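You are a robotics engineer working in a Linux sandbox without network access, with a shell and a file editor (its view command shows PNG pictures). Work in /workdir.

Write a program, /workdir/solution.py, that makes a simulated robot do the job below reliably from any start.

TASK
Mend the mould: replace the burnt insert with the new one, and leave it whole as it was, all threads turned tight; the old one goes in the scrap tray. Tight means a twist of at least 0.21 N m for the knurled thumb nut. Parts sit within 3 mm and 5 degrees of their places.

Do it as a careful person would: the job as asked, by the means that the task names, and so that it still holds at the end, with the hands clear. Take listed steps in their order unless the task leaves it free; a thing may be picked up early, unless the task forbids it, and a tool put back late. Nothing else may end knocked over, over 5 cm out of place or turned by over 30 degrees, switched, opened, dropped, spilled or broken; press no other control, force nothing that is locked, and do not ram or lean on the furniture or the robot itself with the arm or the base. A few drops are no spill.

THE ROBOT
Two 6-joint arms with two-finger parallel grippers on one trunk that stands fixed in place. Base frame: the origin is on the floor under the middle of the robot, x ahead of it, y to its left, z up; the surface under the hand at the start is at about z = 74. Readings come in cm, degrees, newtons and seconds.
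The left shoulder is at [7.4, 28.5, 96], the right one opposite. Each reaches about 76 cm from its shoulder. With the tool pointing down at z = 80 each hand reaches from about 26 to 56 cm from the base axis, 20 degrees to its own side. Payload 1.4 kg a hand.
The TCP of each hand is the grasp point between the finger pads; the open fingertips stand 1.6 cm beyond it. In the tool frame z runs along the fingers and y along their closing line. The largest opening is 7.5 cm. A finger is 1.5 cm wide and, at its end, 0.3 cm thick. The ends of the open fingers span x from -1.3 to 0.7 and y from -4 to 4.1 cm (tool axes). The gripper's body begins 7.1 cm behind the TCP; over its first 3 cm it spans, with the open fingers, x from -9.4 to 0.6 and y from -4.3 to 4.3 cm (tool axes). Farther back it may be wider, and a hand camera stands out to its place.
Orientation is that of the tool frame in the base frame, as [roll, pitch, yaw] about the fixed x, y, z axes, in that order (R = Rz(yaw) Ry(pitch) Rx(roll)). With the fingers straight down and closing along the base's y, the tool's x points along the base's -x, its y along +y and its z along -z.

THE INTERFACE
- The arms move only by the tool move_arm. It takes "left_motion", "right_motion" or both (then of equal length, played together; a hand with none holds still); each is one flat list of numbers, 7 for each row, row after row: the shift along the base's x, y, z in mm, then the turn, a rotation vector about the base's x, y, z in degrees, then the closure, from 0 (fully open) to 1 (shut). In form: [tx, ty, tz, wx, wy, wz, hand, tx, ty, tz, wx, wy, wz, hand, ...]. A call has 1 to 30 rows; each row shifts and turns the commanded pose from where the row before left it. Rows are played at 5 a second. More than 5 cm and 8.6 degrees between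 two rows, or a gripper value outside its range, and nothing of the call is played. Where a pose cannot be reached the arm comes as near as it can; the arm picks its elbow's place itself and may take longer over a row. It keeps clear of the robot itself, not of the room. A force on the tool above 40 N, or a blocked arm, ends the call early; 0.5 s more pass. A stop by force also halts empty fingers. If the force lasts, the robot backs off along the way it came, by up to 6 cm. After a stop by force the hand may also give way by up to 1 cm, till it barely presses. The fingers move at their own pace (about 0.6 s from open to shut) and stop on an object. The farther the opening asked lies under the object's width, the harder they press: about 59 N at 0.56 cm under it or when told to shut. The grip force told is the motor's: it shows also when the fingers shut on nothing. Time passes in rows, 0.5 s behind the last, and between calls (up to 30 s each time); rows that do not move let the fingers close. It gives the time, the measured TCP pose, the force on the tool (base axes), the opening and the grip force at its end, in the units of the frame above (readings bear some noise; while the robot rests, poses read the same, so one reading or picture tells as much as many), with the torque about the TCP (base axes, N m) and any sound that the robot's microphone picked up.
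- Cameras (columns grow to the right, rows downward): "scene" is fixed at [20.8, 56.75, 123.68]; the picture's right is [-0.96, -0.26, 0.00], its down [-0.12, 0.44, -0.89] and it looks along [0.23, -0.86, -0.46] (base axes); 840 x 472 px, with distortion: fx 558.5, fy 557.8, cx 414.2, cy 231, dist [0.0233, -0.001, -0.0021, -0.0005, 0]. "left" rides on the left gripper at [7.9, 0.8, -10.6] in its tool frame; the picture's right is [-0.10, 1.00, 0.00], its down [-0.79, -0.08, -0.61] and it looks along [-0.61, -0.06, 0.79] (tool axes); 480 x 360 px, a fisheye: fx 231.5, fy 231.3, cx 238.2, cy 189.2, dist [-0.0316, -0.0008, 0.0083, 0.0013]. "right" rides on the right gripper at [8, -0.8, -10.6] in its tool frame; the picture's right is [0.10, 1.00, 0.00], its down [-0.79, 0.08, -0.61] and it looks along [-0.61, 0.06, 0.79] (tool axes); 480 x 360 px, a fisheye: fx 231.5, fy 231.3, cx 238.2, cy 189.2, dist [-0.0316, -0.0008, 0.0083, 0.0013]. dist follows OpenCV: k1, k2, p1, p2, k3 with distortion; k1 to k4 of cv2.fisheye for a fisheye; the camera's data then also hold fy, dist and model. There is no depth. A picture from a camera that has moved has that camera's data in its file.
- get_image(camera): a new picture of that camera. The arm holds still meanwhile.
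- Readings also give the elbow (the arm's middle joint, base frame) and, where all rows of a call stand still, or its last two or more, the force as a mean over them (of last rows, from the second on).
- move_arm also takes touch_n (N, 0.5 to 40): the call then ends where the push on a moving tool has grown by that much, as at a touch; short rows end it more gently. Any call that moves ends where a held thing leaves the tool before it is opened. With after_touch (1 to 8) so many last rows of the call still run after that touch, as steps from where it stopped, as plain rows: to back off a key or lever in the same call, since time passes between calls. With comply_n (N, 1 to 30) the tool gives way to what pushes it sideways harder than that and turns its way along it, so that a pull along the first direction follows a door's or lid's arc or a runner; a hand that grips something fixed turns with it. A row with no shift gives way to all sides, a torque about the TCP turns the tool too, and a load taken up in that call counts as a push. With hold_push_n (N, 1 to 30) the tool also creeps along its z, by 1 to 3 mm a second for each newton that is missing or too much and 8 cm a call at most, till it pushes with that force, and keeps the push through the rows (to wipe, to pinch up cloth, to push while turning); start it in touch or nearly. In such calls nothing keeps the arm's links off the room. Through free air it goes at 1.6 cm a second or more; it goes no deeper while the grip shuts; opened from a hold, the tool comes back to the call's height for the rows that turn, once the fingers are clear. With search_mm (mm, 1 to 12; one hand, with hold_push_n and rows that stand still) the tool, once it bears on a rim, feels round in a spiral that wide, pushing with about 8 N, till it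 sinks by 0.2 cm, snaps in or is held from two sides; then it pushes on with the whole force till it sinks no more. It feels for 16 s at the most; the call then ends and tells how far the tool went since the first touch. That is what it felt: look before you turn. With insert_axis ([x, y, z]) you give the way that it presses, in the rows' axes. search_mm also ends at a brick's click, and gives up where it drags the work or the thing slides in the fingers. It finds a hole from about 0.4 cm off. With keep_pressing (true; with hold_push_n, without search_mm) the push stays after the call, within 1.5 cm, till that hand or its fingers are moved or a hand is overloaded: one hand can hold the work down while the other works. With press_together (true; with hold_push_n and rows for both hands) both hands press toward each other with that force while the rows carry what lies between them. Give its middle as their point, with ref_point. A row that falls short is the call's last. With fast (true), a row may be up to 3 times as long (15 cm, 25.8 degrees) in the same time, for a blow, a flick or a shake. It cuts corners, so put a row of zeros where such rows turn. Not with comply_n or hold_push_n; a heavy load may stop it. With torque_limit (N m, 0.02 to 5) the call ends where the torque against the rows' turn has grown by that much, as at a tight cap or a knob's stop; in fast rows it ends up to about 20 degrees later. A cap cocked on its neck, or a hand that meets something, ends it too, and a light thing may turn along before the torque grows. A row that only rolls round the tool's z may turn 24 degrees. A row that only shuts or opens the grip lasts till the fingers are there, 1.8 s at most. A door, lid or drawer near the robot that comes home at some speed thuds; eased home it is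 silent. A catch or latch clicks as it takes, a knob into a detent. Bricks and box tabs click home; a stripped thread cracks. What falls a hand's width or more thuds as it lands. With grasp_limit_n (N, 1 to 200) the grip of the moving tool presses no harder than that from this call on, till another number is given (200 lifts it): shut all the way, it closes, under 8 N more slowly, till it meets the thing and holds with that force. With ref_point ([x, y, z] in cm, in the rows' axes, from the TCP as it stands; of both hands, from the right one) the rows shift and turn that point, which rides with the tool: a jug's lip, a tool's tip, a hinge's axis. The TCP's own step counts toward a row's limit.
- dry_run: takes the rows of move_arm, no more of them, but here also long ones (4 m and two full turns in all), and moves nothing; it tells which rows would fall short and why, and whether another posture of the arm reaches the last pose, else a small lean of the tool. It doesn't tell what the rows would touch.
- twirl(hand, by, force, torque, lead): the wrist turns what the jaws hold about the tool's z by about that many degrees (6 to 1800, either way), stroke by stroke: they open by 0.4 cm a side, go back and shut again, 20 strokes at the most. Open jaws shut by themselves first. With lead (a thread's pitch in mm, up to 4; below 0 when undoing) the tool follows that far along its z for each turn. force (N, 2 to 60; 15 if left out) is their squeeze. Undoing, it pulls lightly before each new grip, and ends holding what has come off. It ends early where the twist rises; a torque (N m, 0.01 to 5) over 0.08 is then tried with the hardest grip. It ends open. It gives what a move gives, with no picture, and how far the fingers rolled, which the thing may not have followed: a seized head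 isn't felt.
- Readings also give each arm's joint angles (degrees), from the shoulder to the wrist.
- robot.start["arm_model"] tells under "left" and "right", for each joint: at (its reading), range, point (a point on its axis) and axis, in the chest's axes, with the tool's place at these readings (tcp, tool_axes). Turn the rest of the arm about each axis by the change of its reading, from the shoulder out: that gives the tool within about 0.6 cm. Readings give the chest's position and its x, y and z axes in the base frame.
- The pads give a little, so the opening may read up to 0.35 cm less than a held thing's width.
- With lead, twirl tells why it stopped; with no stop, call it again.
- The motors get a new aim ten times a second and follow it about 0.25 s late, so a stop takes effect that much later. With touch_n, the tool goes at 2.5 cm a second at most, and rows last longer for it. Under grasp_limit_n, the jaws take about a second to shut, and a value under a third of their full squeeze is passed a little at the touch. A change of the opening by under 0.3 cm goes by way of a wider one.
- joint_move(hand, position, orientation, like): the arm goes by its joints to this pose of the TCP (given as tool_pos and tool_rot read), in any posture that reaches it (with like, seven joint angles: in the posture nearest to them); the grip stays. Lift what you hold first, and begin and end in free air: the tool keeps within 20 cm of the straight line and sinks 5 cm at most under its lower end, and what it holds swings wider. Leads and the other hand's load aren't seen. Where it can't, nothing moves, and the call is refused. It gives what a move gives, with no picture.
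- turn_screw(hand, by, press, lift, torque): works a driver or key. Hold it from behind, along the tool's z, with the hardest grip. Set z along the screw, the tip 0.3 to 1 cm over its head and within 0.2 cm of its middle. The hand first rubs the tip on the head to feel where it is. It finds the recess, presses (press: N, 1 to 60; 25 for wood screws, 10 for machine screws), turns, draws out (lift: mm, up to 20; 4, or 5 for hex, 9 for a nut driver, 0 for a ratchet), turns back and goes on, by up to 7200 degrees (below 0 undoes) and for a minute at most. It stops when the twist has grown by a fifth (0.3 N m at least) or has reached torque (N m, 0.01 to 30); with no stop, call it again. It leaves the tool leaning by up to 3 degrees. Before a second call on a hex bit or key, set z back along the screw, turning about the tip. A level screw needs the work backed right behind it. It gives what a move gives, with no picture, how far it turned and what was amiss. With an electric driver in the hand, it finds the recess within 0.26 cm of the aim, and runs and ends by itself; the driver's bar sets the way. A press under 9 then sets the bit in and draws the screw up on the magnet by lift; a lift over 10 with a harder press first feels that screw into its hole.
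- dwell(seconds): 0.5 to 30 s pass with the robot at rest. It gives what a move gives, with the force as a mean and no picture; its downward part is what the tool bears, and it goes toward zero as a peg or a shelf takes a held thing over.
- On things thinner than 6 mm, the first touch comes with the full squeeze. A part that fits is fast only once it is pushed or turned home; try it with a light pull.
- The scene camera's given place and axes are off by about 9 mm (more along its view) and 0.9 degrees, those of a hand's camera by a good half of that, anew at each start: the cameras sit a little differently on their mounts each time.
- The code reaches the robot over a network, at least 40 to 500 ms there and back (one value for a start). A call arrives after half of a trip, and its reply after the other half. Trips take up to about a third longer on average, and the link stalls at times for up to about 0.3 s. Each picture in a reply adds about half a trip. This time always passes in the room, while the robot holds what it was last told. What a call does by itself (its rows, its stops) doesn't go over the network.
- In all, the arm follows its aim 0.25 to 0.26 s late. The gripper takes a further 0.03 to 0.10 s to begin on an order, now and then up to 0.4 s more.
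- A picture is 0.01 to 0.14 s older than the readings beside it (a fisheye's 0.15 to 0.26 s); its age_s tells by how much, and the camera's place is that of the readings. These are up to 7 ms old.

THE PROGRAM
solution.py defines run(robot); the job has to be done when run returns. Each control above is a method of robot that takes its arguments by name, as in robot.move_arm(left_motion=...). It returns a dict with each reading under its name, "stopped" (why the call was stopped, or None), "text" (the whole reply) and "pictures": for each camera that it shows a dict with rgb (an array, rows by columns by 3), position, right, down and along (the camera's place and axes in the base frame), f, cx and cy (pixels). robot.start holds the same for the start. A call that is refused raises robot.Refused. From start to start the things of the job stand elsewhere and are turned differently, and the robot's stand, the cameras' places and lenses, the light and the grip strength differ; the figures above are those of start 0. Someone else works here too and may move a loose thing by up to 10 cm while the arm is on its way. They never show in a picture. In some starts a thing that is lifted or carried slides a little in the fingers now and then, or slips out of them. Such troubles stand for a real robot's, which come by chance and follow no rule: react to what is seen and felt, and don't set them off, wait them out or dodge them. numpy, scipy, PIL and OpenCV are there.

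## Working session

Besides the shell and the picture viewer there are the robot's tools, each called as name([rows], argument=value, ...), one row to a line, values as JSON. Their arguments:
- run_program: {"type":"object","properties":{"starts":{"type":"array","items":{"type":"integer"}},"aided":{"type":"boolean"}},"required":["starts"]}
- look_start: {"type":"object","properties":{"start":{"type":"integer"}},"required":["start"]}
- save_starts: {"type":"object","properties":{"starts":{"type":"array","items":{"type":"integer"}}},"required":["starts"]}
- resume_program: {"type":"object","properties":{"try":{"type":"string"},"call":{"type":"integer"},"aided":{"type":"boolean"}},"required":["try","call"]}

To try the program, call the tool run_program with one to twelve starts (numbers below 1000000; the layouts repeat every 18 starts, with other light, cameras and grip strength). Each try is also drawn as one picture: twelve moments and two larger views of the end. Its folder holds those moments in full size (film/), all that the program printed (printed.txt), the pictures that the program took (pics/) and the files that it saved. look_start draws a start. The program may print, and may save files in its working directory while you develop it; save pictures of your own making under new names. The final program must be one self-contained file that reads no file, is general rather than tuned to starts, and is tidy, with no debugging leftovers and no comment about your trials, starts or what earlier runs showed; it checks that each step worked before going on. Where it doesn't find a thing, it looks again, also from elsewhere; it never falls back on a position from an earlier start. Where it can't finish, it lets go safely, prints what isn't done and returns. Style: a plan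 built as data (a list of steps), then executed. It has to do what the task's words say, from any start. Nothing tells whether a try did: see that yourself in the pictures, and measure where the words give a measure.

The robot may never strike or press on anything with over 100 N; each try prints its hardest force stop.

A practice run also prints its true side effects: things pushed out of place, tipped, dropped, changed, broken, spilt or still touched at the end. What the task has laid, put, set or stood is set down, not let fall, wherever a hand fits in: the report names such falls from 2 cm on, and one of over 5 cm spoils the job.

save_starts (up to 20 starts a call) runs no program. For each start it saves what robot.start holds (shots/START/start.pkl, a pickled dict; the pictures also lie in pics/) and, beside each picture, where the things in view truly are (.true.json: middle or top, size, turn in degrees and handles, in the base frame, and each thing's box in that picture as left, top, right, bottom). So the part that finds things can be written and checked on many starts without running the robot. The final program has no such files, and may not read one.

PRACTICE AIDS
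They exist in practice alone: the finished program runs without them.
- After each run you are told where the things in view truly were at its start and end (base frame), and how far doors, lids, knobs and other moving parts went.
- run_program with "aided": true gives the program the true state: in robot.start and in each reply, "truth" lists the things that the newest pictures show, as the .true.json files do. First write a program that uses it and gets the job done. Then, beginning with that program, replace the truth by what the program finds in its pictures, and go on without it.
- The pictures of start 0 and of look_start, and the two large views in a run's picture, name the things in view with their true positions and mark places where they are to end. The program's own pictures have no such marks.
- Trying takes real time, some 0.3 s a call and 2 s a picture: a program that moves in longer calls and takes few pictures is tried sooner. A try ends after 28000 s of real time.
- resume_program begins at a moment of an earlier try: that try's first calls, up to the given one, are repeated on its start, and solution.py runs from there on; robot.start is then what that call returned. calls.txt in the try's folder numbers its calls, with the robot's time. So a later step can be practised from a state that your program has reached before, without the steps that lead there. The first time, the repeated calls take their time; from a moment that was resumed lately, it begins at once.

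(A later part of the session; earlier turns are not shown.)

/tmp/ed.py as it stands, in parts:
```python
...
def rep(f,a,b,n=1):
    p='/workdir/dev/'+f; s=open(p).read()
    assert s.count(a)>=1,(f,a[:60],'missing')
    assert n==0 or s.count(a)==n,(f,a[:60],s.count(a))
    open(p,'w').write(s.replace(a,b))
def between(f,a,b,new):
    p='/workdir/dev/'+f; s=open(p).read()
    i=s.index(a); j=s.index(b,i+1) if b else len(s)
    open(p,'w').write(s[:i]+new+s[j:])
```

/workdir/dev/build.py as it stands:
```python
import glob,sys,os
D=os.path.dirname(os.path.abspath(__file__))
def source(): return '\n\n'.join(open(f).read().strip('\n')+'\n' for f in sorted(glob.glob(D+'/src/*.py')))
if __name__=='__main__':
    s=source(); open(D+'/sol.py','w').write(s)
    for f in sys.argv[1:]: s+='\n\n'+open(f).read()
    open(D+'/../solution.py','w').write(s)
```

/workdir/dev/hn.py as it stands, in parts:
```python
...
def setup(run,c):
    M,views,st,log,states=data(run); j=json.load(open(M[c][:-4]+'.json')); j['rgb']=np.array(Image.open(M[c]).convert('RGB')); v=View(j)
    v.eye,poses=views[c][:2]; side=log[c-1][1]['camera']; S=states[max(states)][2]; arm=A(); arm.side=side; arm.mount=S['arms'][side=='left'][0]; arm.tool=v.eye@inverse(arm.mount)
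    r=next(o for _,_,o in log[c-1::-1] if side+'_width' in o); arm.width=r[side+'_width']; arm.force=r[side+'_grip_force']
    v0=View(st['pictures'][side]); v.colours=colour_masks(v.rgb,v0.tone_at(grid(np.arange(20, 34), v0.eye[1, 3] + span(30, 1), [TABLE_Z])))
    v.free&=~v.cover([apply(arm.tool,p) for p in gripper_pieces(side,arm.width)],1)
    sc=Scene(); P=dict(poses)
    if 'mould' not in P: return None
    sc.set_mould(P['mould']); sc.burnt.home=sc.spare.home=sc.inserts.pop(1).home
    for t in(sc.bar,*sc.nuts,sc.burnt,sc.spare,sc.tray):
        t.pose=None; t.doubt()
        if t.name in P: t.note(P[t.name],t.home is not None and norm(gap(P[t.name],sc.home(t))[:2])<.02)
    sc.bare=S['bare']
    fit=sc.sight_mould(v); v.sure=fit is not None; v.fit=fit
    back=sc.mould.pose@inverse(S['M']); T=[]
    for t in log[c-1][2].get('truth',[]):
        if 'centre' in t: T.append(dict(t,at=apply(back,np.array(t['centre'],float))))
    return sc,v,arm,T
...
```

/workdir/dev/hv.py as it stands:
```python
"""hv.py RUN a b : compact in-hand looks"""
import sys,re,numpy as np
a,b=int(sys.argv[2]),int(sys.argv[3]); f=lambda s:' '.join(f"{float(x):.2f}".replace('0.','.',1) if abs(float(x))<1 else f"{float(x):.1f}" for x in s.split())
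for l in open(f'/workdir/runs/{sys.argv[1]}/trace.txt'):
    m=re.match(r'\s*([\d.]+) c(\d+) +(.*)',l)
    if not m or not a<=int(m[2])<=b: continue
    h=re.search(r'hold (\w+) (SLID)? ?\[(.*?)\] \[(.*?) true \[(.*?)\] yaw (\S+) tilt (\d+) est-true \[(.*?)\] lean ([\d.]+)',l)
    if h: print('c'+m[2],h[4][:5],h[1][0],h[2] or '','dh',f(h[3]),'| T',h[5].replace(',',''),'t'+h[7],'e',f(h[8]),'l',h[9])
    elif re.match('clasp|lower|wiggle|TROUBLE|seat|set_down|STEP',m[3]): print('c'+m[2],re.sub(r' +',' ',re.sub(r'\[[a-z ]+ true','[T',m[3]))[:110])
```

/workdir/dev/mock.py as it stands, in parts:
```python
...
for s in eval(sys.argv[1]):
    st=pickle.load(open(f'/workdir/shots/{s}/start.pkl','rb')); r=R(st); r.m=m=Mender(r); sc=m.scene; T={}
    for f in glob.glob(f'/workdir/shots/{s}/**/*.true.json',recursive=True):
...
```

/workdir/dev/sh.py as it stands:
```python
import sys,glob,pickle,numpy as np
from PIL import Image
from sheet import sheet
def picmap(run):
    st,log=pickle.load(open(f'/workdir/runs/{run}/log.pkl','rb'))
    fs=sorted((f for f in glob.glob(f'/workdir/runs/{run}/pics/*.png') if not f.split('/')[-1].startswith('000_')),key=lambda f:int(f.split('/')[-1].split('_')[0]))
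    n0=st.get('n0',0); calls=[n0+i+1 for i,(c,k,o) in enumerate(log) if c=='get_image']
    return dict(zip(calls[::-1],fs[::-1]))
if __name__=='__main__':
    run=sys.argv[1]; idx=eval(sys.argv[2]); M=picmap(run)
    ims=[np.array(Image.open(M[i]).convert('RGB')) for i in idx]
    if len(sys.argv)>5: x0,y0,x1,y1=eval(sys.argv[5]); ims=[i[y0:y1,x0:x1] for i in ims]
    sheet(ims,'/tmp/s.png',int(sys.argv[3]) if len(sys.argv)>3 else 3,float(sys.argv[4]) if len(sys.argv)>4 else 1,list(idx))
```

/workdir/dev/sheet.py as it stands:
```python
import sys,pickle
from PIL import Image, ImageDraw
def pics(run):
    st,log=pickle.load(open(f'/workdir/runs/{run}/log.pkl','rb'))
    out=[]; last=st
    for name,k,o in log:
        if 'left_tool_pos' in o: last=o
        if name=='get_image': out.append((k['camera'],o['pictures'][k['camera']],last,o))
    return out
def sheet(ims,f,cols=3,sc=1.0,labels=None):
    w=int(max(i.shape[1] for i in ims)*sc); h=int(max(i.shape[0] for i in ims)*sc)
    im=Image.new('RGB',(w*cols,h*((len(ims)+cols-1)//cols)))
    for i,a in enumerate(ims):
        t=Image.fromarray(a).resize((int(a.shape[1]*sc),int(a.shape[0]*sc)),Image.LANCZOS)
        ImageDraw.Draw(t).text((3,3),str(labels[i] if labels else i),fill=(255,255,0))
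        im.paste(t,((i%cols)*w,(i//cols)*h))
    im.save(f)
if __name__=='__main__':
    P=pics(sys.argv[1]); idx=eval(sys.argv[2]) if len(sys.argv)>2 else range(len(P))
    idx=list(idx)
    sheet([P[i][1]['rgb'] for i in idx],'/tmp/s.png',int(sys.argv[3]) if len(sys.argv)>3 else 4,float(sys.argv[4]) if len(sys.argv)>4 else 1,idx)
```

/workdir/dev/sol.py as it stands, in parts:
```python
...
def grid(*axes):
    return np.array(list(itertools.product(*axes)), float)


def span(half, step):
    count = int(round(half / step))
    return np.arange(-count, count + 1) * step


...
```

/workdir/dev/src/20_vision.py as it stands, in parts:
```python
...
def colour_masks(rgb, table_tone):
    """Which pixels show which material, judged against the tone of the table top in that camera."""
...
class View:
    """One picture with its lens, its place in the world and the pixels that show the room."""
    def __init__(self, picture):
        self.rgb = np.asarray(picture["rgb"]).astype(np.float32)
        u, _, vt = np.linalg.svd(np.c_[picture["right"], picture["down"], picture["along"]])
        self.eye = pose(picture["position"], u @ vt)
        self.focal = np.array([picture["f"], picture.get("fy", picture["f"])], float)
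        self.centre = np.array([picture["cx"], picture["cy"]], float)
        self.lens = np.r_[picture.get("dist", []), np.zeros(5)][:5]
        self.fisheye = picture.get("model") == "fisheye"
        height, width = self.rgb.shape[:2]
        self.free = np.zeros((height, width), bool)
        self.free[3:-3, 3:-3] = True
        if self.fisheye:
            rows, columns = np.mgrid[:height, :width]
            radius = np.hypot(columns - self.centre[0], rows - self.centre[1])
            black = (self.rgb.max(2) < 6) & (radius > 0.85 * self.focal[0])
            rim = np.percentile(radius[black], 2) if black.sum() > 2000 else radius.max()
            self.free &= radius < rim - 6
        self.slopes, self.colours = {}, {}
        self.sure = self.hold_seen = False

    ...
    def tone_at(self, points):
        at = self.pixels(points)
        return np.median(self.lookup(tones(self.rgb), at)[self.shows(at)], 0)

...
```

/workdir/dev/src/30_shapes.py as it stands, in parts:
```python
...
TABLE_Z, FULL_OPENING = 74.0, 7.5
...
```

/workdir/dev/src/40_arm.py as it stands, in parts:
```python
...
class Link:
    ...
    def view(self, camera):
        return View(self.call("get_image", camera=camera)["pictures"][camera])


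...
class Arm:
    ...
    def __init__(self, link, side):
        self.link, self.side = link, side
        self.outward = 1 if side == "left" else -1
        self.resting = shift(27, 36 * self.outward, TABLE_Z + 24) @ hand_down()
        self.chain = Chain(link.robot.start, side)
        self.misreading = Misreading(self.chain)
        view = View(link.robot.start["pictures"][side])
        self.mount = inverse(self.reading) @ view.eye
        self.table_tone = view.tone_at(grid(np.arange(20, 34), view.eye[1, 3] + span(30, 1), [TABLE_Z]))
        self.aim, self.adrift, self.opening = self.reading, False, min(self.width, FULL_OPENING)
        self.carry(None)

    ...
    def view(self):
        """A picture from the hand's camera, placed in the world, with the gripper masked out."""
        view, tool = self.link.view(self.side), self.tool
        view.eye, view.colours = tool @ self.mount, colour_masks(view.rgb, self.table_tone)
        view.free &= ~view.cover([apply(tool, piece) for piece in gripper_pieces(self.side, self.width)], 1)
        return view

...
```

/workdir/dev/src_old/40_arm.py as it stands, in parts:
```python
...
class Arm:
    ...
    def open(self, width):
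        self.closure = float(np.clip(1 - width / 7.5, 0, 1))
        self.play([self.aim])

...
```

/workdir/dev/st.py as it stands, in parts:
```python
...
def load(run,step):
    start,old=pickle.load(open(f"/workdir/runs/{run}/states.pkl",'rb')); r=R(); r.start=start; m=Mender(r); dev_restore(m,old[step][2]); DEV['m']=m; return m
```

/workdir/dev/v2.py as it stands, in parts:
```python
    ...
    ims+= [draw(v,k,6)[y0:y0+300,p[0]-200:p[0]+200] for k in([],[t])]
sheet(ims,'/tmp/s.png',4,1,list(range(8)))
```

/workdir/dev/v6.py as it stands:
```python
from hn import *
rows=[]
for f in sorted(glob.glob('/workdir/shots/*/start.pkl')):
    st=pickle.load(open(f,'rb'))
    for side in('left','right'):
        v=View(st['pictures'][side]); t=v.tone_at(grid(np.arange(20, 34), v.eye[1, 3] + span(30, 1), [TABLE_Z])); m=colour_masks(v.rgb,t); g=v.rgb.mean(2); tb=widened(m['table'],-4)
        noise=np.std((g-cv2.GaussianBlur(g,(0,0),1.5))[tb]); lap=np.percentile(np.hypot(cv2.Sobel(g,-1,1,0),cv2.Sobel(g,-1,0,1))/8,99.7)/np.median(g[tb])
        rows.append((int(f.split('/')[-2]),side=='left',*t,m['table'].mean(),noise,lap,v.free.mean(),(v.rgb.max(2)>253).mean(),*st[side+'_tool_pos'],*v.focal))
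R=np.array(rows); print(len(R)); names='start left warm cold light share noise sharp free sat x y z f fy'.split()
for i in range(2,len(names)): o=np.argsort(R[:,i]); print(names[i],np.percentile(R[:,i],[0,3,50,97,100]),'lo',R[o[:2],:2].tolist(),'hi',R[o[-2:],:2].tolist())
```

save_starts(starts=[280,281,282,283,284,285,286,287,288,289,290,291,292,293,294,295,296,297,298,299])

```text
shots/280: start.pkl, pics/000_scene.true.json, pics/000_right.true.json, pics/000_left.true.json
shots/281: start.pkl, pics/000_scene.true.json, pics/000_right.true.json, pics/000_left.true.json
shots/282: start.pkl, pics/000_scene.true.json, pics/000_right.true.json, pics/000_left.true.json
shots/283: start.pkl, pics/000_scene.true.json, pics/000_right.true.json, pics/000_left.true.json
shots/284: start.pkl, pics/000_scene.true.json, pics/000_right.true.json, pics/000_left.true.json
shots/285: start.pkl, pics/000_scene.true.json, pics/000_right.true.json, pics/000_left.true.json
shots/286: start.pkl, pics/000_scene.true.json, pics/000_right.true.json, pics/000_left.true.json
shots/287: start.pkl, pics/000_scene.true.json, pics/000_right.true.json, pics/000_left.true.json
shots/288: start.pkl, pics/000_scene.true.json, pics/000_right.true.json, pics/000_left.true.json
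shots/289: start.pkl, pics/000_scene.true.json, pics/000_right.true.json, pics/000_left.true.json
shots/290: start.pkl, pics/000_scene.true.json, pics/000_right.true.json, pics/000_left.true.json
shots/291: start.pkl, pics/000_scene.true.json, pics/000_right.true.json, pics/000_left.true.json
shots/292: start.pkl, pics/000_scene.true.json, pics/000_right.true.json, pics/000_left.true.json
shots/293: start.pkl, pics/000_scene.true.json, pics/000_right.true.json, pics/000_left.true.json
shots/294: start.pkl, pics/000_scene.true.json, pics/000_right.true.json, pics/000_left.true.json
shots/295: start.pkl, pics/000_scene.true.json, pics/000_right.true.json, pics/000_left.true.json
shots/296: start.pkl, pics/000_scene.true.json, pics/000_right.true.json, pics/000_left.true.json
shots/297: start.pkl, pics/000_scene.true.json, pics/000_right.true.json, pics/000_left.true.json
shots/298: start.pkl, pics/000_scene.true.json, pics/000_right.true.json, pics/000_left.true.json
shots/299: start.pkl, pics/000_scene.true.json, pics/000_right.true.json, pics/000_left.true.json
```

```bash
cd /workdir/dev; python3 v6.py
```

```text
236
warm [0.05 0.1  0.16 0.22 0.28] lo [[225.0, 0.0], [226.0, 1.0]] hi [[256.0, 0.0], [275.0, 0.0]]
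cold [-0.31 -0.28 -0.23 -0.16 -0.14] lo [[273.0, 0.0], [275.0, 0.0]] hi [[231.0, 1.0], [226.0, 1.0]]
light [4.4  4.78 4.99 5.19 5.31] lo [[264.0, 1.0], [244.0, 0.0]] hi [[2.0, 0.0], [200.0, 0.0]]
share [0.28 0.31 0.45 0.49 0.51] lo [[270.0, 1.0], [216.0, 1.0]] hi [[246.0, 0.0], [294.0, 0.0]]
noise [0.66 0.72 0.8  1.02 1.25] lo [[264.0, 1.0], [244.0, 0.0]] hi [[13.0, 1.0], [7.0, 0.0]]
sharp [0.32 0.34 0.46 0.58 0.62] lo [[257.0, 1.0], [249.0, 1.0]] hi [[290.0, 1.0], [236.0, 1.0]]
free [0.77 0.89 0.91 0.91 0.92] lo [[247.0, 0.0], [213.0, 0.0]] hi [[250.0, 1.0], [257.0, 1.0]]
sat [0.   0.   0.   0.05 0.07] lo [[0.0, 1.0], [0.0, 0.0]] hi [[13.0, 1.0], [216.0, 1.0]]
x [20.77 22.11 27.76 33.64 35.13] lo [[255.0, 0.0], [291.0, 0.0]] hi [[12.0, 0.0], [200.0, 0.0]]
y [-51.53 -50.37  -4.42  41.79  46.25] lo [[237.0, 0.0], [291.0, 0.0]] hi [[295.0, 1.0], [205.0, 1.0]]
z [ 97.76  97.87  98.08 102.96 103.38] lo [[261.0, 1.0], [12.0, 1.0]] hi [[220.0, 0.0], [281.0, 0.0]]
f [231.5 231.5 231.5 231.5 231.5] lo [[0.0, 1.0], [0.0, 0.0]] hi [[9.0, 1.0], [9.0, 0.0]]
fy [231.3 231.3 231.3 231.3 231.3] lo [[0.0, 1.0], [0.0, 0.0]] hi [[9.0, 1.0], [9.0, 0.0]]
```

```bash
cd /workdir/dev; cat > v7.py <<'E'
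from hn import *
ims=[]
for s,side in eval(sys.argv[1]):
    st=pickle.load(open(f'/workdir/shots/{s}/start.pkl','rb')); v=View(st['pictures'][side]); t=v.tone_at(grid(np.arange(20, 34), v.eye[1, 3] + span(30, 1), [TABLE_Z])); c=colour_masks(v.rgb,t)
    im=v.rgb.astype(np.uint8); ims.append(im); m=np.zeros_like(im)
    for k,col in dict(table=(200,170,120),red=(255,0,0),blue=(0,0,255),brass=(255,255,0),steel=(180,180,180),soot=(60,60,60)).items(): m[c[k]]=col
    m[~v.free]//=3; ims.append(m)
sheet(ims,'/tmp/s.png',4,.9,list(range(len(ims))))
E
python3 v7.py "[(264,'left'),(247,'right'),(257,'left'),(216,'left'),(256,'right'),(237,'right')]"
```

```text
(no output)
```

View /tmp/s.png

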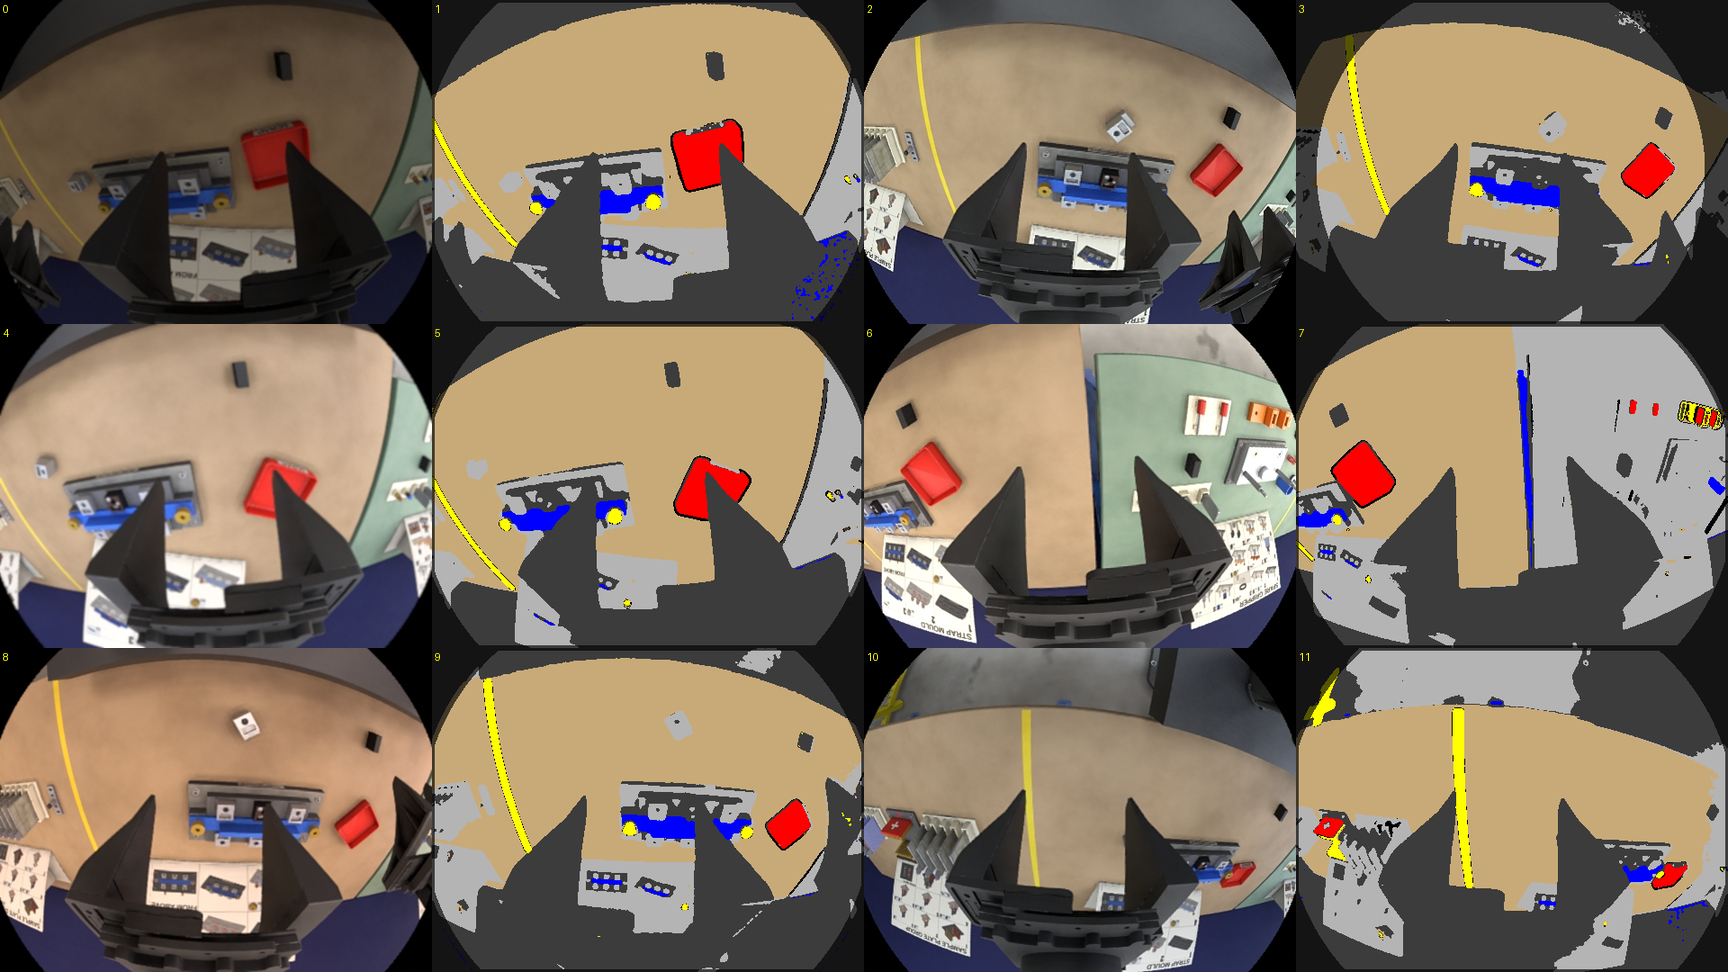

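```bash
cd /workdir/dev; cat > /tmp/e.py <<'E'
from ed import *
between('src/20_vision.py','            black = (self','        self.slopes, self.colours','''            self.free &= radius < np.percentile(radius[self.rgb.max(2) > 20], 99.9) - 6
''')
rep('src/40_arm.py','grid(np.arange(20, 34), view.eye[1, 3] + span(30, 1), [TABLE_Z])','grid(np.arange(20, 34), span(36, 1), [TABLE_Z])')
rep('src/40_arm.py','''        view.free &= ~view''','''        view.rgb *= np.exp(5 - self.table_tone[2])  # the same exposure in every camera
        view.free &= ~view''')
for f in('v6.py','v7.py'): rep(f,'v.eye[1, 3] + span(30, 1)','span(36,1)')
between('hn.py','    v0=View','    v.free&=','''    tone=View(st['pictures'][side]).tone_at(grid(np.arange(20, 34), span(36, 1), [TABLE_Z])); v.colours=colour_masks(v.rgb,tone); v.rgb*=np.exp(5-tone[2])
''')
E
PYTHONPATH=.:$PYTHONPATH python3 /tmp/e.py; python3 v6.py | head -8; python3 mock.py "[0,7,15]" | grep -v turned; python3 build.py x_dev.py
```

```text
236
warm [0.05 0.09 0.16 0.22 0.27] lo [[225.0, 0.0], [226.0, 1.0]] hi [[256.0, 0.0], [275.0, 0.0]]
cold [-0.3  -0.27 -0.22 -0.16 -0.14] lo [[273.0, 0.0], [275.0, 0.0]] hi [[217.0, 0.0], [226.0, 1.0]]
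light [4.41 4.79 4.99 5.2  5.3 ] lo [[264.0, 1.0], [244.0, 0.0]] hi [[212.0, 0.0], [200.0, 0.0]]
share [0.28 0.31 0.45 0.5  0.51] lo [[270.0, 1.0], [216.0, 1.0]] hi [[249.0, 0.0], [294.0, 0.0]]
noise [0.66 0.72 0.81 1.05 1.28] lo [[264.0, 1.0], [244.0, 0.0]] hi [[13.0, 1.0], [7.0, 0.0]]
sharp [0.32 0.34 0.46 0.58 0.62] lo [[257.0, 1.0], [249.0, 1.0]] hi [[290.0, 1.0], [236.0, 1.0]]
free [0.91 0.91 0.91 0.91 0.91] lo [[275.0, 1.0], [215.0, 1.0]] hi [[12.0, 0.0], [257.0, 1.0]]
0 True:145 True:288 True:312 True:340 True:407 True:442 True:616 True:797 True:801 273 18s
7 True:146 True:291 True:321 True:354 True:399 True:436 True:623 True:810 True:813 273 7s
15 True:145 True:300 True:329 True:387 True:432 True:467 True:656 True:843 True:847 294 24s
```

run_program(starts=[159,264,244,257,249,256,225,247,237,295,226,290], aided=true)

```text
start 159: the program ran to its end; ended at 993 s after 429 calls; force stops 0; side effects: none; picture: runs/021_start159/film.png
truly, at the start (base frame, cm): insert middle [44.4, -4.5, 78.0], turned -90.0 degrees; insert middle [61.0, -17.7, 76.0], turned -48.0 degrees; insert middle [44.4, -19.5, 78.0], turned -90.0 degrees; insert middle [50.6, -4.5, 78.0], turned 90.0 degrees; insert middle [50.6, -12.0, 78.0], turned 90.0 degrees; insert middle [50.6, -19.5, 78.0], turned 90.0 degrees; clamp bar middle [47.5, -12.0, 80.3], turned -90.0 degrees; knurled thumb nut middle [47.5, 0.8, 80.1], turned -90.0 degrees; knurled thumb nut middle [47.5, -24.8, 80.1], turned -90.0 degrees; burnt insert middle [44.4, -12.0, 78.0], turned -90.0 degrees; mould scrap top [49.4, 16.8, 74.4], turned -65.0 degrees; jaw pad middle [25.5, 13.0, 75.7], turned -87.0 degrees; scrap tray middle [49.4, 16.8, 75.5], turned -65.0 degrees
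truly, at the end (base frame, cm): insert middle [44.4, -4.5, 78.0], turned -90.0 degrees; insert middle [44.3, -12.1, 78.0], turned -90.0 degrees; insert middle [44.4, -19.5, 78.0], turned -90.0 degrees; insert middle [50.6, -4.5, 78.0], turned 90.0 degrees; insert middle [50.6, -12.0, 78.0], turned 90.0 degrees; insert middle [50.6, -19.5, 78.0], turned 90.0 degrees; clamp bar middle [47.4, -12.1, 80.3], turned -90.0 degrees; knurled thumb nut middle [47.5, 0.8, 80.1], turned -39.0 degrees; knurled thumb nut middle [47.5, -24.8, 80.1], turned -19.0 degrees; burnt insert middle [49.6, 16.9, 76.4], turned 145.0 degrees; mould scrap top [49.4, 16.8, 74.4], turned -65.0 degrees; jaw pad middle [25.5, 13.0, 75.7], turned -87.0 degrees; scrap tray middle [49.4, 16.8, 75.5], turned -65.0 degrees; black-tipped post strap middle [45.3, -65.5, 75.9], turned 0.0 degrees; pasted negative plate middle [45.3, -73.5, 81.6], turned 0.0 degrees
Trying to screw the left nut tight: the left nut lies otherwise than it was seen before.
The left nut is turned with 0.48 N m.
The right nut is turned with 0.57 N m.
done

start 264: the program ran to its end; ended at 937 s after 409 calls; force stops 0; side effects: none; picture: runs/021_start264/film.png
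truly, at the start (base frame, cm): insert middle [44.4, -4.5, 78.0], turned -90.0 degrees; insert middle [43.0, -32.7, 76.0], turned -2.0 degrees; insert middle [44.4, -19.5, 78.0], turned -90.0 degrees; insert middle [50.6, -4.5, 78.0], turned 90.0 degrees; insert middle [50.6, -12.0, 78.0], turned 90.0 degrees; insert middle [50.6, -19.5, 78.0], turned 90.0 degrees; clamp bar middle [47.5, -12.0, 80.3], turned -90.0 degrees; knurled thumb nut middle [47.5, 0.8, 80.1], turned -90.0 degrees; knurled thumb nut middle [47.5, -24.8, 80.1], turned -90.0 degrees; burnt insert middle [44.4, -12.0, 78.0], turned -90.0 degrees; mould scrap top [42.4, 12.2, 74.4], turned -80.0 degrees; jaw pad middle [25.5, 13.0, 75.7], turned -87.0 degrees; scrap tray middle [42.4, 12.2, 75.5], turned -80.0 degrees
truly, at the end (base frame, cm): insert middle [44.4, -4.5, 78.0], turned -90.0 degrees; insert middle [44.4, -12.0, 78.0], turned -90.0 degrees; insert middle [44.4, -19.5, 78.0], turned -90.0 degrees; insert middle [50.6, -4.5, 78.0], turned 90.0 degrees; insert middle [50.6, -12.0, 78.0], turned 90.0 degrees; insert middle [50.6, -19.5, 78.0], turned 90.0 degrees; clamp bar middle [47.5, -12.1, 80.3], turned -90.0 degrees; knurled thumb nut middle [47.5, 0.8, 80.1], turned -112.0 degrees; knurled thumb nut middle [47.5, -24.8, 80.1], turned -16.0 degrees; burnt insert middle [42.7, 12.4, 76.4], turned -35.0 degrees; mould scrap top [42.4, 12.2, 74.4], turned -80.0 degrees; jaw pad middle [25.5, 13.0, 75.7], turned -87.0 degrees; scrap tray middle [42.4, 12.2, 75.5], turned -80.0 degrees; black-tipped post strap middle [45.3, -65.5, 75.9], turned 0.0 degrees; jaw pad middle [44.5, 68.5, 75.7], turned -90.0 degrees; pasted negative plate middle [45.3, -73.5, 81.6], turned 0.0 degrees
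The left nut is turned with 0.46 N m.
The right nut is turned with 0.54 N m.
done

start 244: the program ran to its end; ended at 1080 s after 451 calls; force stops 0; side effects: none; picture: runs/021_start244/film.png
truly, at the start (base frame, cm): insert middle [49.4, -9.5, 78.0], turned -90.0 degrees; insert middle [53.1, -48.5, 76.0], turned 101.0 degrees; insert middle [49.4, -24.5, 78.0], turned -90.0 degrees; insert middle [55.6, -9.5, 78.0], turned 90.0 degrees; insert middle [55.6, -17.0, 78.0], turned 90.0 degrees; insert middle [55.6, -24.5, 78.0], turned 90.0 degrees; clamp bar middle [52.5, -17.0, 80.3], turned -90.0 degrees; knurled thumb nut middle [52.5, -4.2, 80.1], turned -90.0 degrees; knurled thumb nut middle [52.5, -29.8, 80.1], turned -90.0 degrees; burnt insert middle [49.4, -17.0, 78.0], turned -90.0 degrees; mould scrap top [46.6, 8.2, 74.4], turned -106.0 degrees; jaw pad middle [30.5, 8.0, 75.7], turned -87.0 degrees; scrap tray middle [46.6, 8.2, 75.5], turned -106.0 degrees
truly, at the end (base frame, cm): insert middle [49.4, -9.5, 78.0], turned -90.0 degrees; insert middle [49.3, -16.9, 78.0], turned -90.0 degrees; insert middle [49.4, -24.5, 78.0], turned -90.0 degrees; insert middle [55.6, -9.5, 78.0], turned 90.0 degrees; insert middle [55.6, -17.0, 78.0], turned 90.0 degrees; insert middle [55.6, -24.5, 78.0], turned 90.0 degrees; clamp bar middle [52.4, -17.1, 80.3], turned -90.0 degrees; knurled thumb nut middle [52.5, -4.2, 80.1], turned -44.0 degrees; knurled thumb nut middle [52.5, -29.8, 80.1], turned -16.0 degrees; burnt insert middle [46.7, 7.6, 76.4], turned -45.0 degrees; mould scrap top [46.7, 8.2, 74.4], turned -106.0 degrees; jaw pad middle [30.5, 8.0, 75.7], turned -87.0 degrees; lock pin middle [39.0, 63.1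, 75.6], turned -90.0 degrees; scrap tray middle [46.7, 8.2, 75.5], turned -106.0 degrees; jaw pad middle [49.5, 63.5, 75.7], turned -90.0 degrees
Trying to put the clamp bar back: the clamp bar lies otherwise than it was seen before.
The left nut is turned with 0.49 N m.
The right nut is turned with 0.50 N m.
done

start 257: the program ran to its end; ended at 891 s after 400 calls; force stops 0; side effects: none; picture: runs/021_start257/film.png
truly, at the start (base frame, cm): insert middle [44.4, 0.5, 78.0], turned -90.0 degrees; insert middle [34.4, -25.0, 76.0], turned 161.0 degrees; insert middle [44.4, -14.5, 78.0], turned -90.0 degrees; insert middle [50.6, 0.5, 78.0], turned 90.0 degrees; insert middle [50.6, -7.0, 78.0], turned 90.0 degrees; insert middle [50.6, -14.5, 78.0], turned 90.0 degrees; clamp bar middle [47.5, -7.0, 80.3], turned -90.0 degrees; knurled thumb nut middle [47.5, 5.8, 80.1], turned -90.0 degrees; knurled thumb nut middle [47.5, -19.8, 80.1], turned -90.0 degrees; burnt insert middle [44.4, -7.0, 78.0], turned -90.0 degrees; mould scrap top [48.4, 24.8, 74.4], turned -113.0 degrees; jaw pad middle [25.5, 18.0, 75.7], turned -87.0 degrees; scrap tray middle [48.4, 24.8, 75.5], turned -113.0 degrees; black-tipped post strap middle [45.3, -60.5, 75.9], turned 0.0 degrees; pasted negative plate middle [45.3, -68.5, 81.6], turned 0.0 degrees; pasted negative plate middle [45.3, -72.1, 81.6], turned 0.0 degrees
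truly, at the end (base frame, cm): insert middle [44.4, 0.5, 78.0], turned -90.0 degrees; insert middle [44.4, -7.1, 78.0], turned -90.0 degrees; insert middle [44.4, -14.5, 78.0], turned -90.0 degrees; insert middle [50.6, 0.5, 78.0], turned 90.0 degrees; insert middle [50.6, -7.0, 78.0], turned 90.0 degrees; insert middle [50.6, -14.5, 78.0], turned 90.0 degrees; clamp bar middle [47.4, -6.9, 80.3], turned -90.0 degrees; knurled thumb nut middle [47.5, 5.8, 80.1], turned -26.0 degrees; knurled thumb nut middle [47.5, -19.8, 80.1], turned 1.0 degrees; burnt insert middle [48.9, 24.8, 76.4], turned -9.0 degrees; mould scrap top [48.4, 24.8, 74.4], turned -113.0 degrees; jaw pad middle [25.5, 18.0, 75.7], turned -87.0 degrees; scrap tray middle [48.4, 24.8, 75.5], turned -113.0 degrees; black-tipped post strap middle [45.3, -60.5, 75.9], turned 0.0 degrees; pasted negative plate middle [45.3, -68.5, 81.6], turned 0.0 degrees; pasted negative plate middle [45.3, -72.1, 81.6], turned 0.0 degrees
The left nut is turned with 0.49 N m.
The right nut is turned with 0.58 N m.
done

start 249: the program ran to its end; ended at 1023 s after 464 calls; force stops 0; side effects: none; picture: runs/021_start249/film.png
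truly, at the start (base frame, cm): insert middle [44.4, -4.5, 78.0], turned -90.0 degrees; insert middle [61.0, -17.7, 76.0], turned -48.0 degrees; insert middle [44.4, -19.5, 78.0], turned -90.0 degrees; insert middle [50.6, -4.5, 78.0], turned 90.0 degrees; insert middle [50.6, -12.0, 78.0], turned 90.0 degrees; insert middle [50.6, -19.5, 78.0], turned 90.0 degrees; clamp bar middle [47.5, -12.0, 80.3], turned -90.0 degrees; knurled thumb nut middle [47.5, 0.8, 80.1], turned -90.0 degrees; knurled thumb nut middle [47.5, -24.8, 80.1], turned -90.0 degrees; burnt insert middle [44.4, -12.0, 78.0], turned -90.0 degrees; mould scrap top [49.4, 16.8, 74.4], turned -65.0 degrees; jaw pad middle [25.5, 13.0, 75.7], turned -87.0 degrees; scrap tray middle [49.4, 16.8, 75.5], turned -65.0 degrees
truly, at the end (base frame, cm): insert middle [44.4, -4.5, 78.0], turned -90.0 degrees; insert middle [44.4, -12.0, 78.0], turned -90.0 degrees; insert middle [44.4, -19.5, 78.0], turned -90.0 degrees; insert middle [50.6, -4.5, 78.0], turned 90.0 degrees; insert middle [50.6, -12.0, 78.0], turned 90.0 degrees; insert middle [50.6, -19.5, 78.0], turned 90.0 degrees; clamp bar middle [47.5, -12.0, 80.3], turned -90.0 degrees; knurled thumb nut middle [47.5, 0.8, 80.1], turned 98.0 degrees; knurled thumb nut middle [47.5, -24.8, 80.1], turned -20.0 degrees; burnt insert middle [49.6, 17.1, 76.4], turned 160.0 degrees; mould scrap top [49.4, 16.8, 74.4], turned -65.0 degrees; jaw pad middle [25.5, 13.0, 75.7], turned -87.0 degrees; scrap tray middle [49.4, 16.8, 75.5], turned -65.0 degrees; black-tipped post strap middle [45.3, -65.5, 75.9], turned 0.0 degrees; jaw pad middle [44.5, 68.5, 75.7], turned -90.0 degrees; pasted negative plate middle [45.3, -73.5, 81.6], turned 0.0 degrees
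Trying to screw the left nut tight: the left nut has slid in the fingers.
Trying to screw the left nut tight: the left nut has slid in the fingers.
The left nut is turned with 0.50 N m.
The right nut is turned with 0.54 N m.
done

start 256: the program ran to its end; ended at 1014 s after 446 calls; force stops 0; side effects: none; picture: runs/021_start256/film.png
truly, at the start (base frame, cm): insert middle [44.4, 0.5, 78.0], turned -90.0 degrees; insert middle [27.5, -11.8, 76.0], turned -57.0 degrees; insert middle [44.4, -14.5, 78.0], turned -90.0 degrees; insert middle [50.6, 0.5, 78.0], turned 90.0 degrees; insert middle [50.6, -7.0, 78.0], turned 90.0 degrees; insert middle [50.6, -14.5, 78.0], turned 90.0 degrees; clamp bar middle [47.5, -7.0, 80.3], turned -90.0 degrees; knurled thumb nut middle [47.5, 5.8, 80.1], turned -90.0 degrees; knurled thumb nut middle [47.5, -19.8, 80.1], turned -90.0 degrees; burnt insert middle [44.4, -7.0, 78.0], turned -90.0 degrees; mould scrap top [49.1, 24.0, 74.4], turned -128.0 degrees; jaw pad middle [25.5, 18.0, 75.7], turned -87.0 degrees; scrap tray middle [49.1, 24.0, 75.5], turned -128.0 degrees
truly, at the end (base frame, cm): insert middle [44.4, 0.5, 78.0], turned -90.0 degrees; insert middle [44.4, -7.1, 78.0], turned -90.0 degrees; insert middle [44.4, -14.5, 78.0], turned -90.0 degrees; insert middle [50.6, 0.5, 78.0], turned 90.0 degrees; insert middle [50.6, -7.0, 78.0], turned 90.0 degrees; insert middle [50.6, -14.5, 78.0], turned 90.0 degrees; clamp bar middle [47.4, -7.1, 80.3], turned -90.0 degrees; knurled thumb nut middle [47.5, 5.8, 80.1], turned -32.0 degrees; knurled thumb nut middle [47.5, -19.8, 80.1], turned 2.0 degrees; burnt insert middle [49.3, 23.8, 76.4], turned -84.0 degrees; mould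 scrap top [49.1, 24.0, 74.4], turned -128.0 degrees; jaw pad middle [25.5, 18.0, 75.7], turned -87.0 degrees; scrap tray middle [49.1, 24.0, 75.5], turned -128.0 degrees; black-tipped post strap middle [45.3, -60.5, 75.9], turned 0.0 degrees; pasted negative plate middle [45.3, -68.5, 81.6], turned 0.0 degrees; lock pin middle [34.0, 73.1, 75.6], turned -90.0 degrees
Trying to put the burnt insert in the scrap tray: the burnt insert slipped out of the fingers.
Trying to put the burnt insert in the scrap tray: the burnt insert slipped out of the fingers.
The left nut is turned with 0.57 N m.
The right nut is turned with 0.55 N m.
done

start 225: the program ran to its end; ended at 985 s after 418 calls; force stops 0; side effects: none; picture: runs/021_start225/film.png
truly, at the start (base frame, cm): insert middle [44.4, -9.5, 78.0], turned -90.0 degrees; insert middle [29.1, -36.0, 76.0], turned 31.0 degrees; insert middle [44.4, -24.5, 78.0], turned -90.0 degrees; insert middle [50.6, -9.5, 78.0], turned 90.0 degrees; insert middle [50.6, -17.0, 78.0], turned 90.0 degrees; insert middle [50.6, -24.5, 78.0], turned 90.0 degrees; clamp bar middle [47.5, -17.0, 80.3], turned -90.0 degrees; knurled thumb nut middle [47.5, -4.2, 80.1], turned -90.0 degrees; knurled thumb nut middle [47.5, -29.8, 80.1], turned -90.0 degrees; burnt insert middle [44.4, -17.0, 78.0], turned -90.0 degrees; mould scrap top [50.4, 15.1, 74.4], turned -65.0 degrees; jaw pad middle [25.5, 8.0, 75.7], turned -87.0 degrees; scrap tray middle [50.4, 15.1, 75.5], turned -65.0 degrees; leaflet middle [72.2, -29.8, 87.3], turned -100.0 degrees; black-tipped post strap middle [45.3, -70.5, 75.9], turned 0.0 degrees
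truly, at the end (base frame, cm): insert middle [44.4, -9.5, 78.0], turned -90.0 degrees; insert middle [44.4, -17.0, 78.0], turned -90.0 degrees; insert middle [44.4, -24.5, 78.0], turned -90.0 degrees; insert middle [50.6, -9.5, 78.0], turned 90.0 degrees; insert middle [50.6, -17.0, 78.0], turned 90.0 degrees; insert middle [50.6, -24.5, 78.0], turned 90.0 degrees; clamp bar middle [47.5, -17.0, 80.3], turned -90.0 degrees; knurled thumb nut middle [47.5, -4.2, 80.1], turned 43.0 degrees; knurled thumb nut middle [47.5, -29.8, 80.1], turned -8.0 degrees; burnt insert middle [50.3, 14.9, 76.4], turned 160.0 degrees; mould scrap top [50.4, 15.1, 74.4], turned -65.0 degrees; jaw pad middle [25.5, 8.0, 75.7], turned -87.0 degrees; jaw pad middle [44.5, 63.5, 75.7], turned -90.0 degrees; scrap tray middle [50.4, 15.1, 75.5], turned -65.0 degrees; gripper jaw middle [54.0, 63.5, 78.6], turned -90.0 degrees
The left nut is turned with 0.48 N m.
The right nut is turned with 0.46 N m.
done

start 247: the program ran to its end; ended at 967 s after 387 calls; force stops 0; side effects: none; picture: runs/021_start247/film.png
truly, at the start (base frame, cm): insert middle [44.4, 5.5, 78.0], turned -90.0 degrees; insert middle [33.0, -1.9, 76.0], turned 51.0 degrees; insert middle [44.4, -9.5, 78.0], turned -90.0 degrees; insert middle [50.6, 5.5, 78.0], turned 90.0 degrees; insert middle [50.6, -2.0, 78.0], turned 90.0 degrees; insert middle [50.6, -9.5, 78.0], turned 90.0 degrees; clamp bar middle [47.5, -2.0, 80.3], turned -90.0 degrees; knurled thumb nut middle [47.5, 10.8, 80.1], turned -90.0 degrees; knurled thumb nut middle [47.5, -14.8, 80.1], turned -90.0 degrees; burnt insert middle [44.4, -2.0, 78.0], turned -90.0 degrees; mould scrap top [40.1, 27.0, 74.4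], turned -111.0 degrees; jaw pad middle [25.5, 23.0, 75.7], turned -87.0 degrees; scrap tray middle [40.1, 27.0, 75.5], turned -111.0 degrees
truly, at the end (base frame, cm): insert middle [44.4, 5.5, 78.0], turned -90.0 degrees; insert middle [44.4, -2.0, 78.0], turned -90.0 degrees; insert middle [44.4, -9.5, 78.0], turned -90.0 degrees; insert middle [50.6, 5.5, 78.0], turned 90.0 degrees; insert middle [50.6, -2.0, 78.0], turned 90.0 degrees; insert middle [50.6, -9.5, 78.0], turned 90.0 degrees; clamp bar middle [47.5, -2.0, 80.3], turned -90.0 degrees; knurled thumb nut middle [47.5, 10.8, 80.1], turned -31.0 degrees; knurled thumb nut middle [47.5, -14.8, 80.1], turned 0.0 degrees; burnt insert middle [40.1, 27.3, 76.4], turned -36.0 degrees; mould scrap top [40.1, 27.0, 74.4], turned -111.0 degrees; jaw pad middle [25.5, 23.0, 75.7], turned -87.0 degrees; scrap tray middle [40.1, 27.0, 75.5], turned -111.0 degrees; black-tipped post strap middle [45.3, -55.5, 75.9], turned 0.0 degrees; pasted negative plate middle [45.3, -63.5, 81.6], turned 0.0 degrees; pasted negative plate middle [45.3, -67.1, 81.6], turned 0.0 degrees
The left nut is turned with 0.51 N m.
The right nut is turned with 0.55 N m.
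done

start 237: the program ran to its end; ended at 1173 s after 470 calls; force stops 0; side effects: none; picture: runs/021_start237/film.png
truly, at the start (base frame, cm): insert middle [49.4, -9.5, 78.0], turned -90.0 degrees; insert middle [45.7, -37.7, 76.0], turned -46.0 degrees; insert middle [49.4, -24.5, 78.0], turned -90.0 degrees; insert middle [55.6, -9.5, 78.0], turned 90.0 degrees; insert middle [55.6, -17.0, 78.0], turned 90.0 degrees; insert middle [55.6, -24.5, 78.0], turned 90.0 degrees; clamp bar middle [52.5, -17.0, 80.3], turned -90.0 degrees; knurled thumb nut middle [52.5, -4.2, 80.1], turned -90.0 degrees; knurled thumb nut middle [52.5, -29.8, 80.1], turned -90.0 degrees; burnt insert middle [49.4, -17.0, 78.0], turned -90.0 degrees; mould scrap top [60.6, 10.9, 74.4], turned -86.0 degrees; jaw pad middle [30.5, 8.0, 75.7], turned -87.0 degrees; black-tipped post strap middle [50.3, -70.5, 75.9], turned 0.0 degrees; scrap tray middle [60.6, 10.9, 75.5], turned -86.0 degrees; pasted negative plate middle [50.3, -78.5, 81.6], turned 0.0 degrees
truly, at the end (base frame, cm): insert middle [49.4, -9.5, 78.0], turned -90.0 degrees; insert middle [49.4, -17.1, 78.0], turned -91.0 degrees; insert middle [49.4, -24.5, 78.0], turned -90.0 degrees; insert middle [55.6, -9.5, 78.0], turned 90.0 degrees; insert middle [55.6, -17.0, 78.0], turned 90.0 degrees; insert middle [55.6, -24.5, 78.0], turned 90.0 degrees; clamp bar middle [52.4, -17.1, 80.3], turned -90.0 degrees; knurled thumb nut middle [52.5, -4.2, 80.1], turned 36.0 degrees; knurled thumb nut middle [52.5, -29.8, 80.1], turned 0.0 degrees; burnt insert middle [60.5, 10.9, 76.4], turned 80.0 degrees; mould scrap top [60.6, 10.9, 74.4], turned -86.0 degrees; jaw pad middle [30.5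, 8.0, 75.7], turned -87.0 degrees; lock pin middle [39.0, 63.1, 75.6], turned -90.0 degrees; jaw pad middle [49.5, 63.5, 75.7], turned -90.0 degrees
The left nut is turned with 0.61 N m.
The right nut is turned with 0.51 N m.
done

start 295: the program ran to its end; ended at 956 s after 394 calls; force stops 0; side effects: none; picture: runs/021_start295/film.png
truly, at the start (base frame, cm): insert middle [44.4, 5.5, 78.0], turned -90.0 degrees; insert middle [32.6, 7.8, 76.0], turned 75.0 degrees; insert middle [44.4, -9.5, 78.0], turned -90.0 degrees; insert middle [50.6, 5.5, 78.0], turned 90.0 degrees; insert middle [50.6, -2.0, 78.0], turned 90.0 degrees; insert middle [50.6, -9.5, 78.0], turned 90.0 degrees; clamp bar middle [47.5, -2.0, 80.3], turned -90.0 degrees; knurled thumb nut middle [47.5, 10.8, 80.1], turned -90.0 degrees; knurled thumb nut middle [47.5, -14.8, 80.1], turned -90.0 degrees; burnt insert middle [44.4, -2.0, 78.0], turned -90.0 degrees; mould scrap top [39.4, 27.9, 74.4], turned -117.0 degrees; pasted negative plate middle [45.3, -63.5, 81.6], turned 0.0 degrees; black-tipped post strap middle [45.3, -55.5, 75.9], turned 0.0 degrees; pasted negative plate middle [45.3, -67.1, 81.6], turned 0.0 degrees; jaw pad middle [25.5, 23.0, 75.7], turned -87.0 degrees; scrap tray middle [39.4, 27.9, 75.5], turned -117.0 degrees
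truly, at the end (base frame, cm): insert middle [44.4, 5.5, 78.0], turned -90.0 degrees; insert middle [44.4, -2.1, 78.0], turned -90.0 degrees; insert middle [44.4, -9.5, 78.0], turned -90.0 degrees; insert middle [50.6, 5.5, 78.0], turned 90.0 degrees; insert middle [50.6, -2.0, 78.0], turned 90.0 degrees; insert middle [50.6, -9.5, 78.0], turned 90.0 degrees; clamp bar middle [47.4, -2.0, 80.3], turned -90.0 degrees; knurled thumb nut middle [47.5, 10.8, 80.1], turned -36.0 degrees; knurled thumb nut middle [47.5, -14.8, 80.1], turned 2.0 degrees; burnt insert middle [39.4, 28.1, 76.4], turned -42.0 degrees; mould scrap top [39.4, 27.9, 74.4], turned -117.0 degrees; jaw pad middle [25.5, 23.0, 75.7], turned -87.0 degrees; scrap tray middle [39.4, 27.9, 75.5], turned -117.0 degrees; black-tipped post strap middle [45.3, -55.5, 75.9], turned 0.0 degrees; pasted negative plate middle [45.3, -63.5, 81.6], turned 0.0 degrees; pasted negative plate middle [45.3, -67.1, 81.6], turned 0.0 degrees
The left nut is turned with 0.72 N m.
The right nut is turned with 0.63 N m.
done

start 226: the program ran to its end; ended at 882 s after 453 calls; force stops 0; side effects: none; picture: runs/021_start226/film.png
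truly, at the start (base frame, cm): insert middle [49.4, -9.5, 78.0], turned -90.0 degrees; insert middle [53.1, -48.5, 76.0], turned 101.0 degrees; insert middle [49.4, -24.5, 78.0], turned -90.0 degrees; insert middle [55.6, -9.5, 78.0], turned 90.0 degrees; insert middle [55.6, -17.0, 78.0], turned 90.0 degrees; insert middle [55.6, -24.5, 78.0], turned 90.0 degrees; clamp bar middle [52.5, -17.0, 80.3], turned -90.0 degrees; knurled thumb nut middle [52.5, -4.2, 80.1], turned -90.0 degrees; knurled thumb nut middle [52.5, -29.8, 80.1], turned -90.0 degrees; burnt insert middle [49.4, -17.0, 78.0], turned -90.0 degrees; mould scrap top [46.6, 8.2, 74.4], turned -106.0 degrees; jaw pad middle [30.5, 8.0, 75.7], turned -87.0 degrees; scrap tray middle [46.6, 8.2, 75.5], turned -106.0 degrees
truly, at the end (base frame, cm): insert middle [49.4, -9.5, 78.0], turned -90.0 degrees; insert middle [53.1, -48.5, 76.0], turned 101.0 degrees; insert middle [49.4, -24.5, 78.0], turned -90.0 degrees; insert middle [55.6, -9.5, 78.0], turned 90.0 degrees; insert middle [55.6, -17.0, 78.0], turned 90.0 degrees; insert middle [55.6, -24.5, 78.0], turned 90.0 degrees; clamp bar middle [38.2, -17.9, 76.0], turned -90.0 degrees; knurled thumb nut middle [46.7, 8.2, 75.4], turned -45.0 degrees; knurled thumb nut middle [52.5, -39.6, 75.0], turned -64.0 degrees; burnt insert middle [51.7, 20.6, 76.0], turned 166.0 degrees; mould scrap top [46.9, 8.4, 74.4], turned -106.0 degrees; jaw pad middle [30.5, 8.0, 75.7], turned -87.0 degrees; lock pin middle [39.0, 63.1, 75.6], turned -90.0 degrees; scrap tray middle [46.9, 8.4, 75.5], turned -106.0 degrees; jaw pad middle [49.5, 63.5, 75.7], turned -90.0 degrees
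Trying to put the burnt insert in the scrap tray: something is in the way under the burnt insert.
Trying to put the burnt insert in the scrap tray: something is in the way under the burnt insert.
Trying to put the burnt insert in the scrap tray: something is in the way under the burnt insert.
Trying to put the burnt insert in the scrap tray: something is in the way under the burnt insert.
Trying to put the burnt insert in the scrap tray: something is in the way under the burnt insert.
Trying to put the burnt insert in the scrap tray: something is in the way under the burnt insert.
Trying to put the burnt insert in the scrap tray: something is in the way under the burnt insert.
Trying to put the burnt insert in the scrap tray: something is in the way under the burnt insert.
Trying to put the burnt insert in the scrap tray: something is in the way under the burnt insert.
Trying to put the burnt insert in the scrap tray: something is in the way under the burnt insert.
FAILED at put the burnt insert in the scrap tray

start 290: the program ran to its end; ended at 1136 s after 414 calls; force stops 0; side effects: none; picture: runs/021_start290/film.png
truly, at the start (base frame, cm): insert middle [44.4, 0.5, 78.0], turned -90.0 degrees; insert middle [33.9, -30.6, 76.0], turned 74.0 degrees; insert middle [44.4, -14.5, 78.0], turned -90.0 degrees; insert middle [50.6, 0.5, 78.0], turned 90.0 degrees; insert middle [50.6, -7.0, 78.0], turned 90.0 degrees; insert middle [50.6, -14.5, 78.0], turned 90.0 degrees; clamp bar middle [47.5, -7.0, 80.3], turned -90.0 degrees; knurled thumb nut middle [47.5, 5.8, 80.1], turned -90.0 degrees; knurled thumb nut middle [47.5, -19.8, 80.1], turned -90.0 degrees; burnt insert middle [44.4, -7.0, 78.0], turned -90.0 degrees; mould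 scrap top [44.4, 20.6, 74.4], turned -54.0 degrees; jaw pad middle [25.5, 18.0, 75.7], turned -87.0 degrees; scrap tray middle [44.4, 20.6, 75.5], turned -54.0 degrees; leaflet middle [72.1, -16.8, 87.3], turned -108.0 degrees
truly, at the end (base frame, cm): insert middle [44.4, 0.5, 78.0], turned -90.0 degrees; insert middle [44.4, -6.9, 78.0], turned -90.0 degrees; insert middle [44.4, -14.5, 78.0], turned -90.0 degrees; insert middle [50.6, 0.5, 78.0], turned 90.0 degrees; insert middle [50.6, -7.0, 78.0], turned 90.0 degrees; insert middle [50.6, -14.5, 78.0], turned 90.0 degrees; clamp bar middle [47.5, -7.1, 80.3], turned -90.0 degrees; knurled thumb nut middle [47.5, 5.8, 80.1], turned -22.0 degrees; knurled thumb nut middle [47.5, -19.8, 80.1], turned 1.0 degrees; burnt insert middle [44.1, 20.7, 76.4], turned -24.0 degrees; mould scrap top [44.4, 20.6, 74.4], turned -54.0 degrees; jaw pad middle [25.5, 18.0, 75.7], turned -87.0 degrees; scrap tray middle [44.4, 20.6, 75.5], turned -54.0 degrees; black-tipped post strap middle [45.3, -60.5, 75.9], turned 0.0 degrees; pasted negative plate middle [45.3, -68.5, 81.6], turned 0.0 degrees; pasted negative plate middle [45.3, -72.1, 81.6], turned 0.0 degrees
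The left nut is turned with 0.58 N m.
The right nut is turned with 0.52 N m.
done
```

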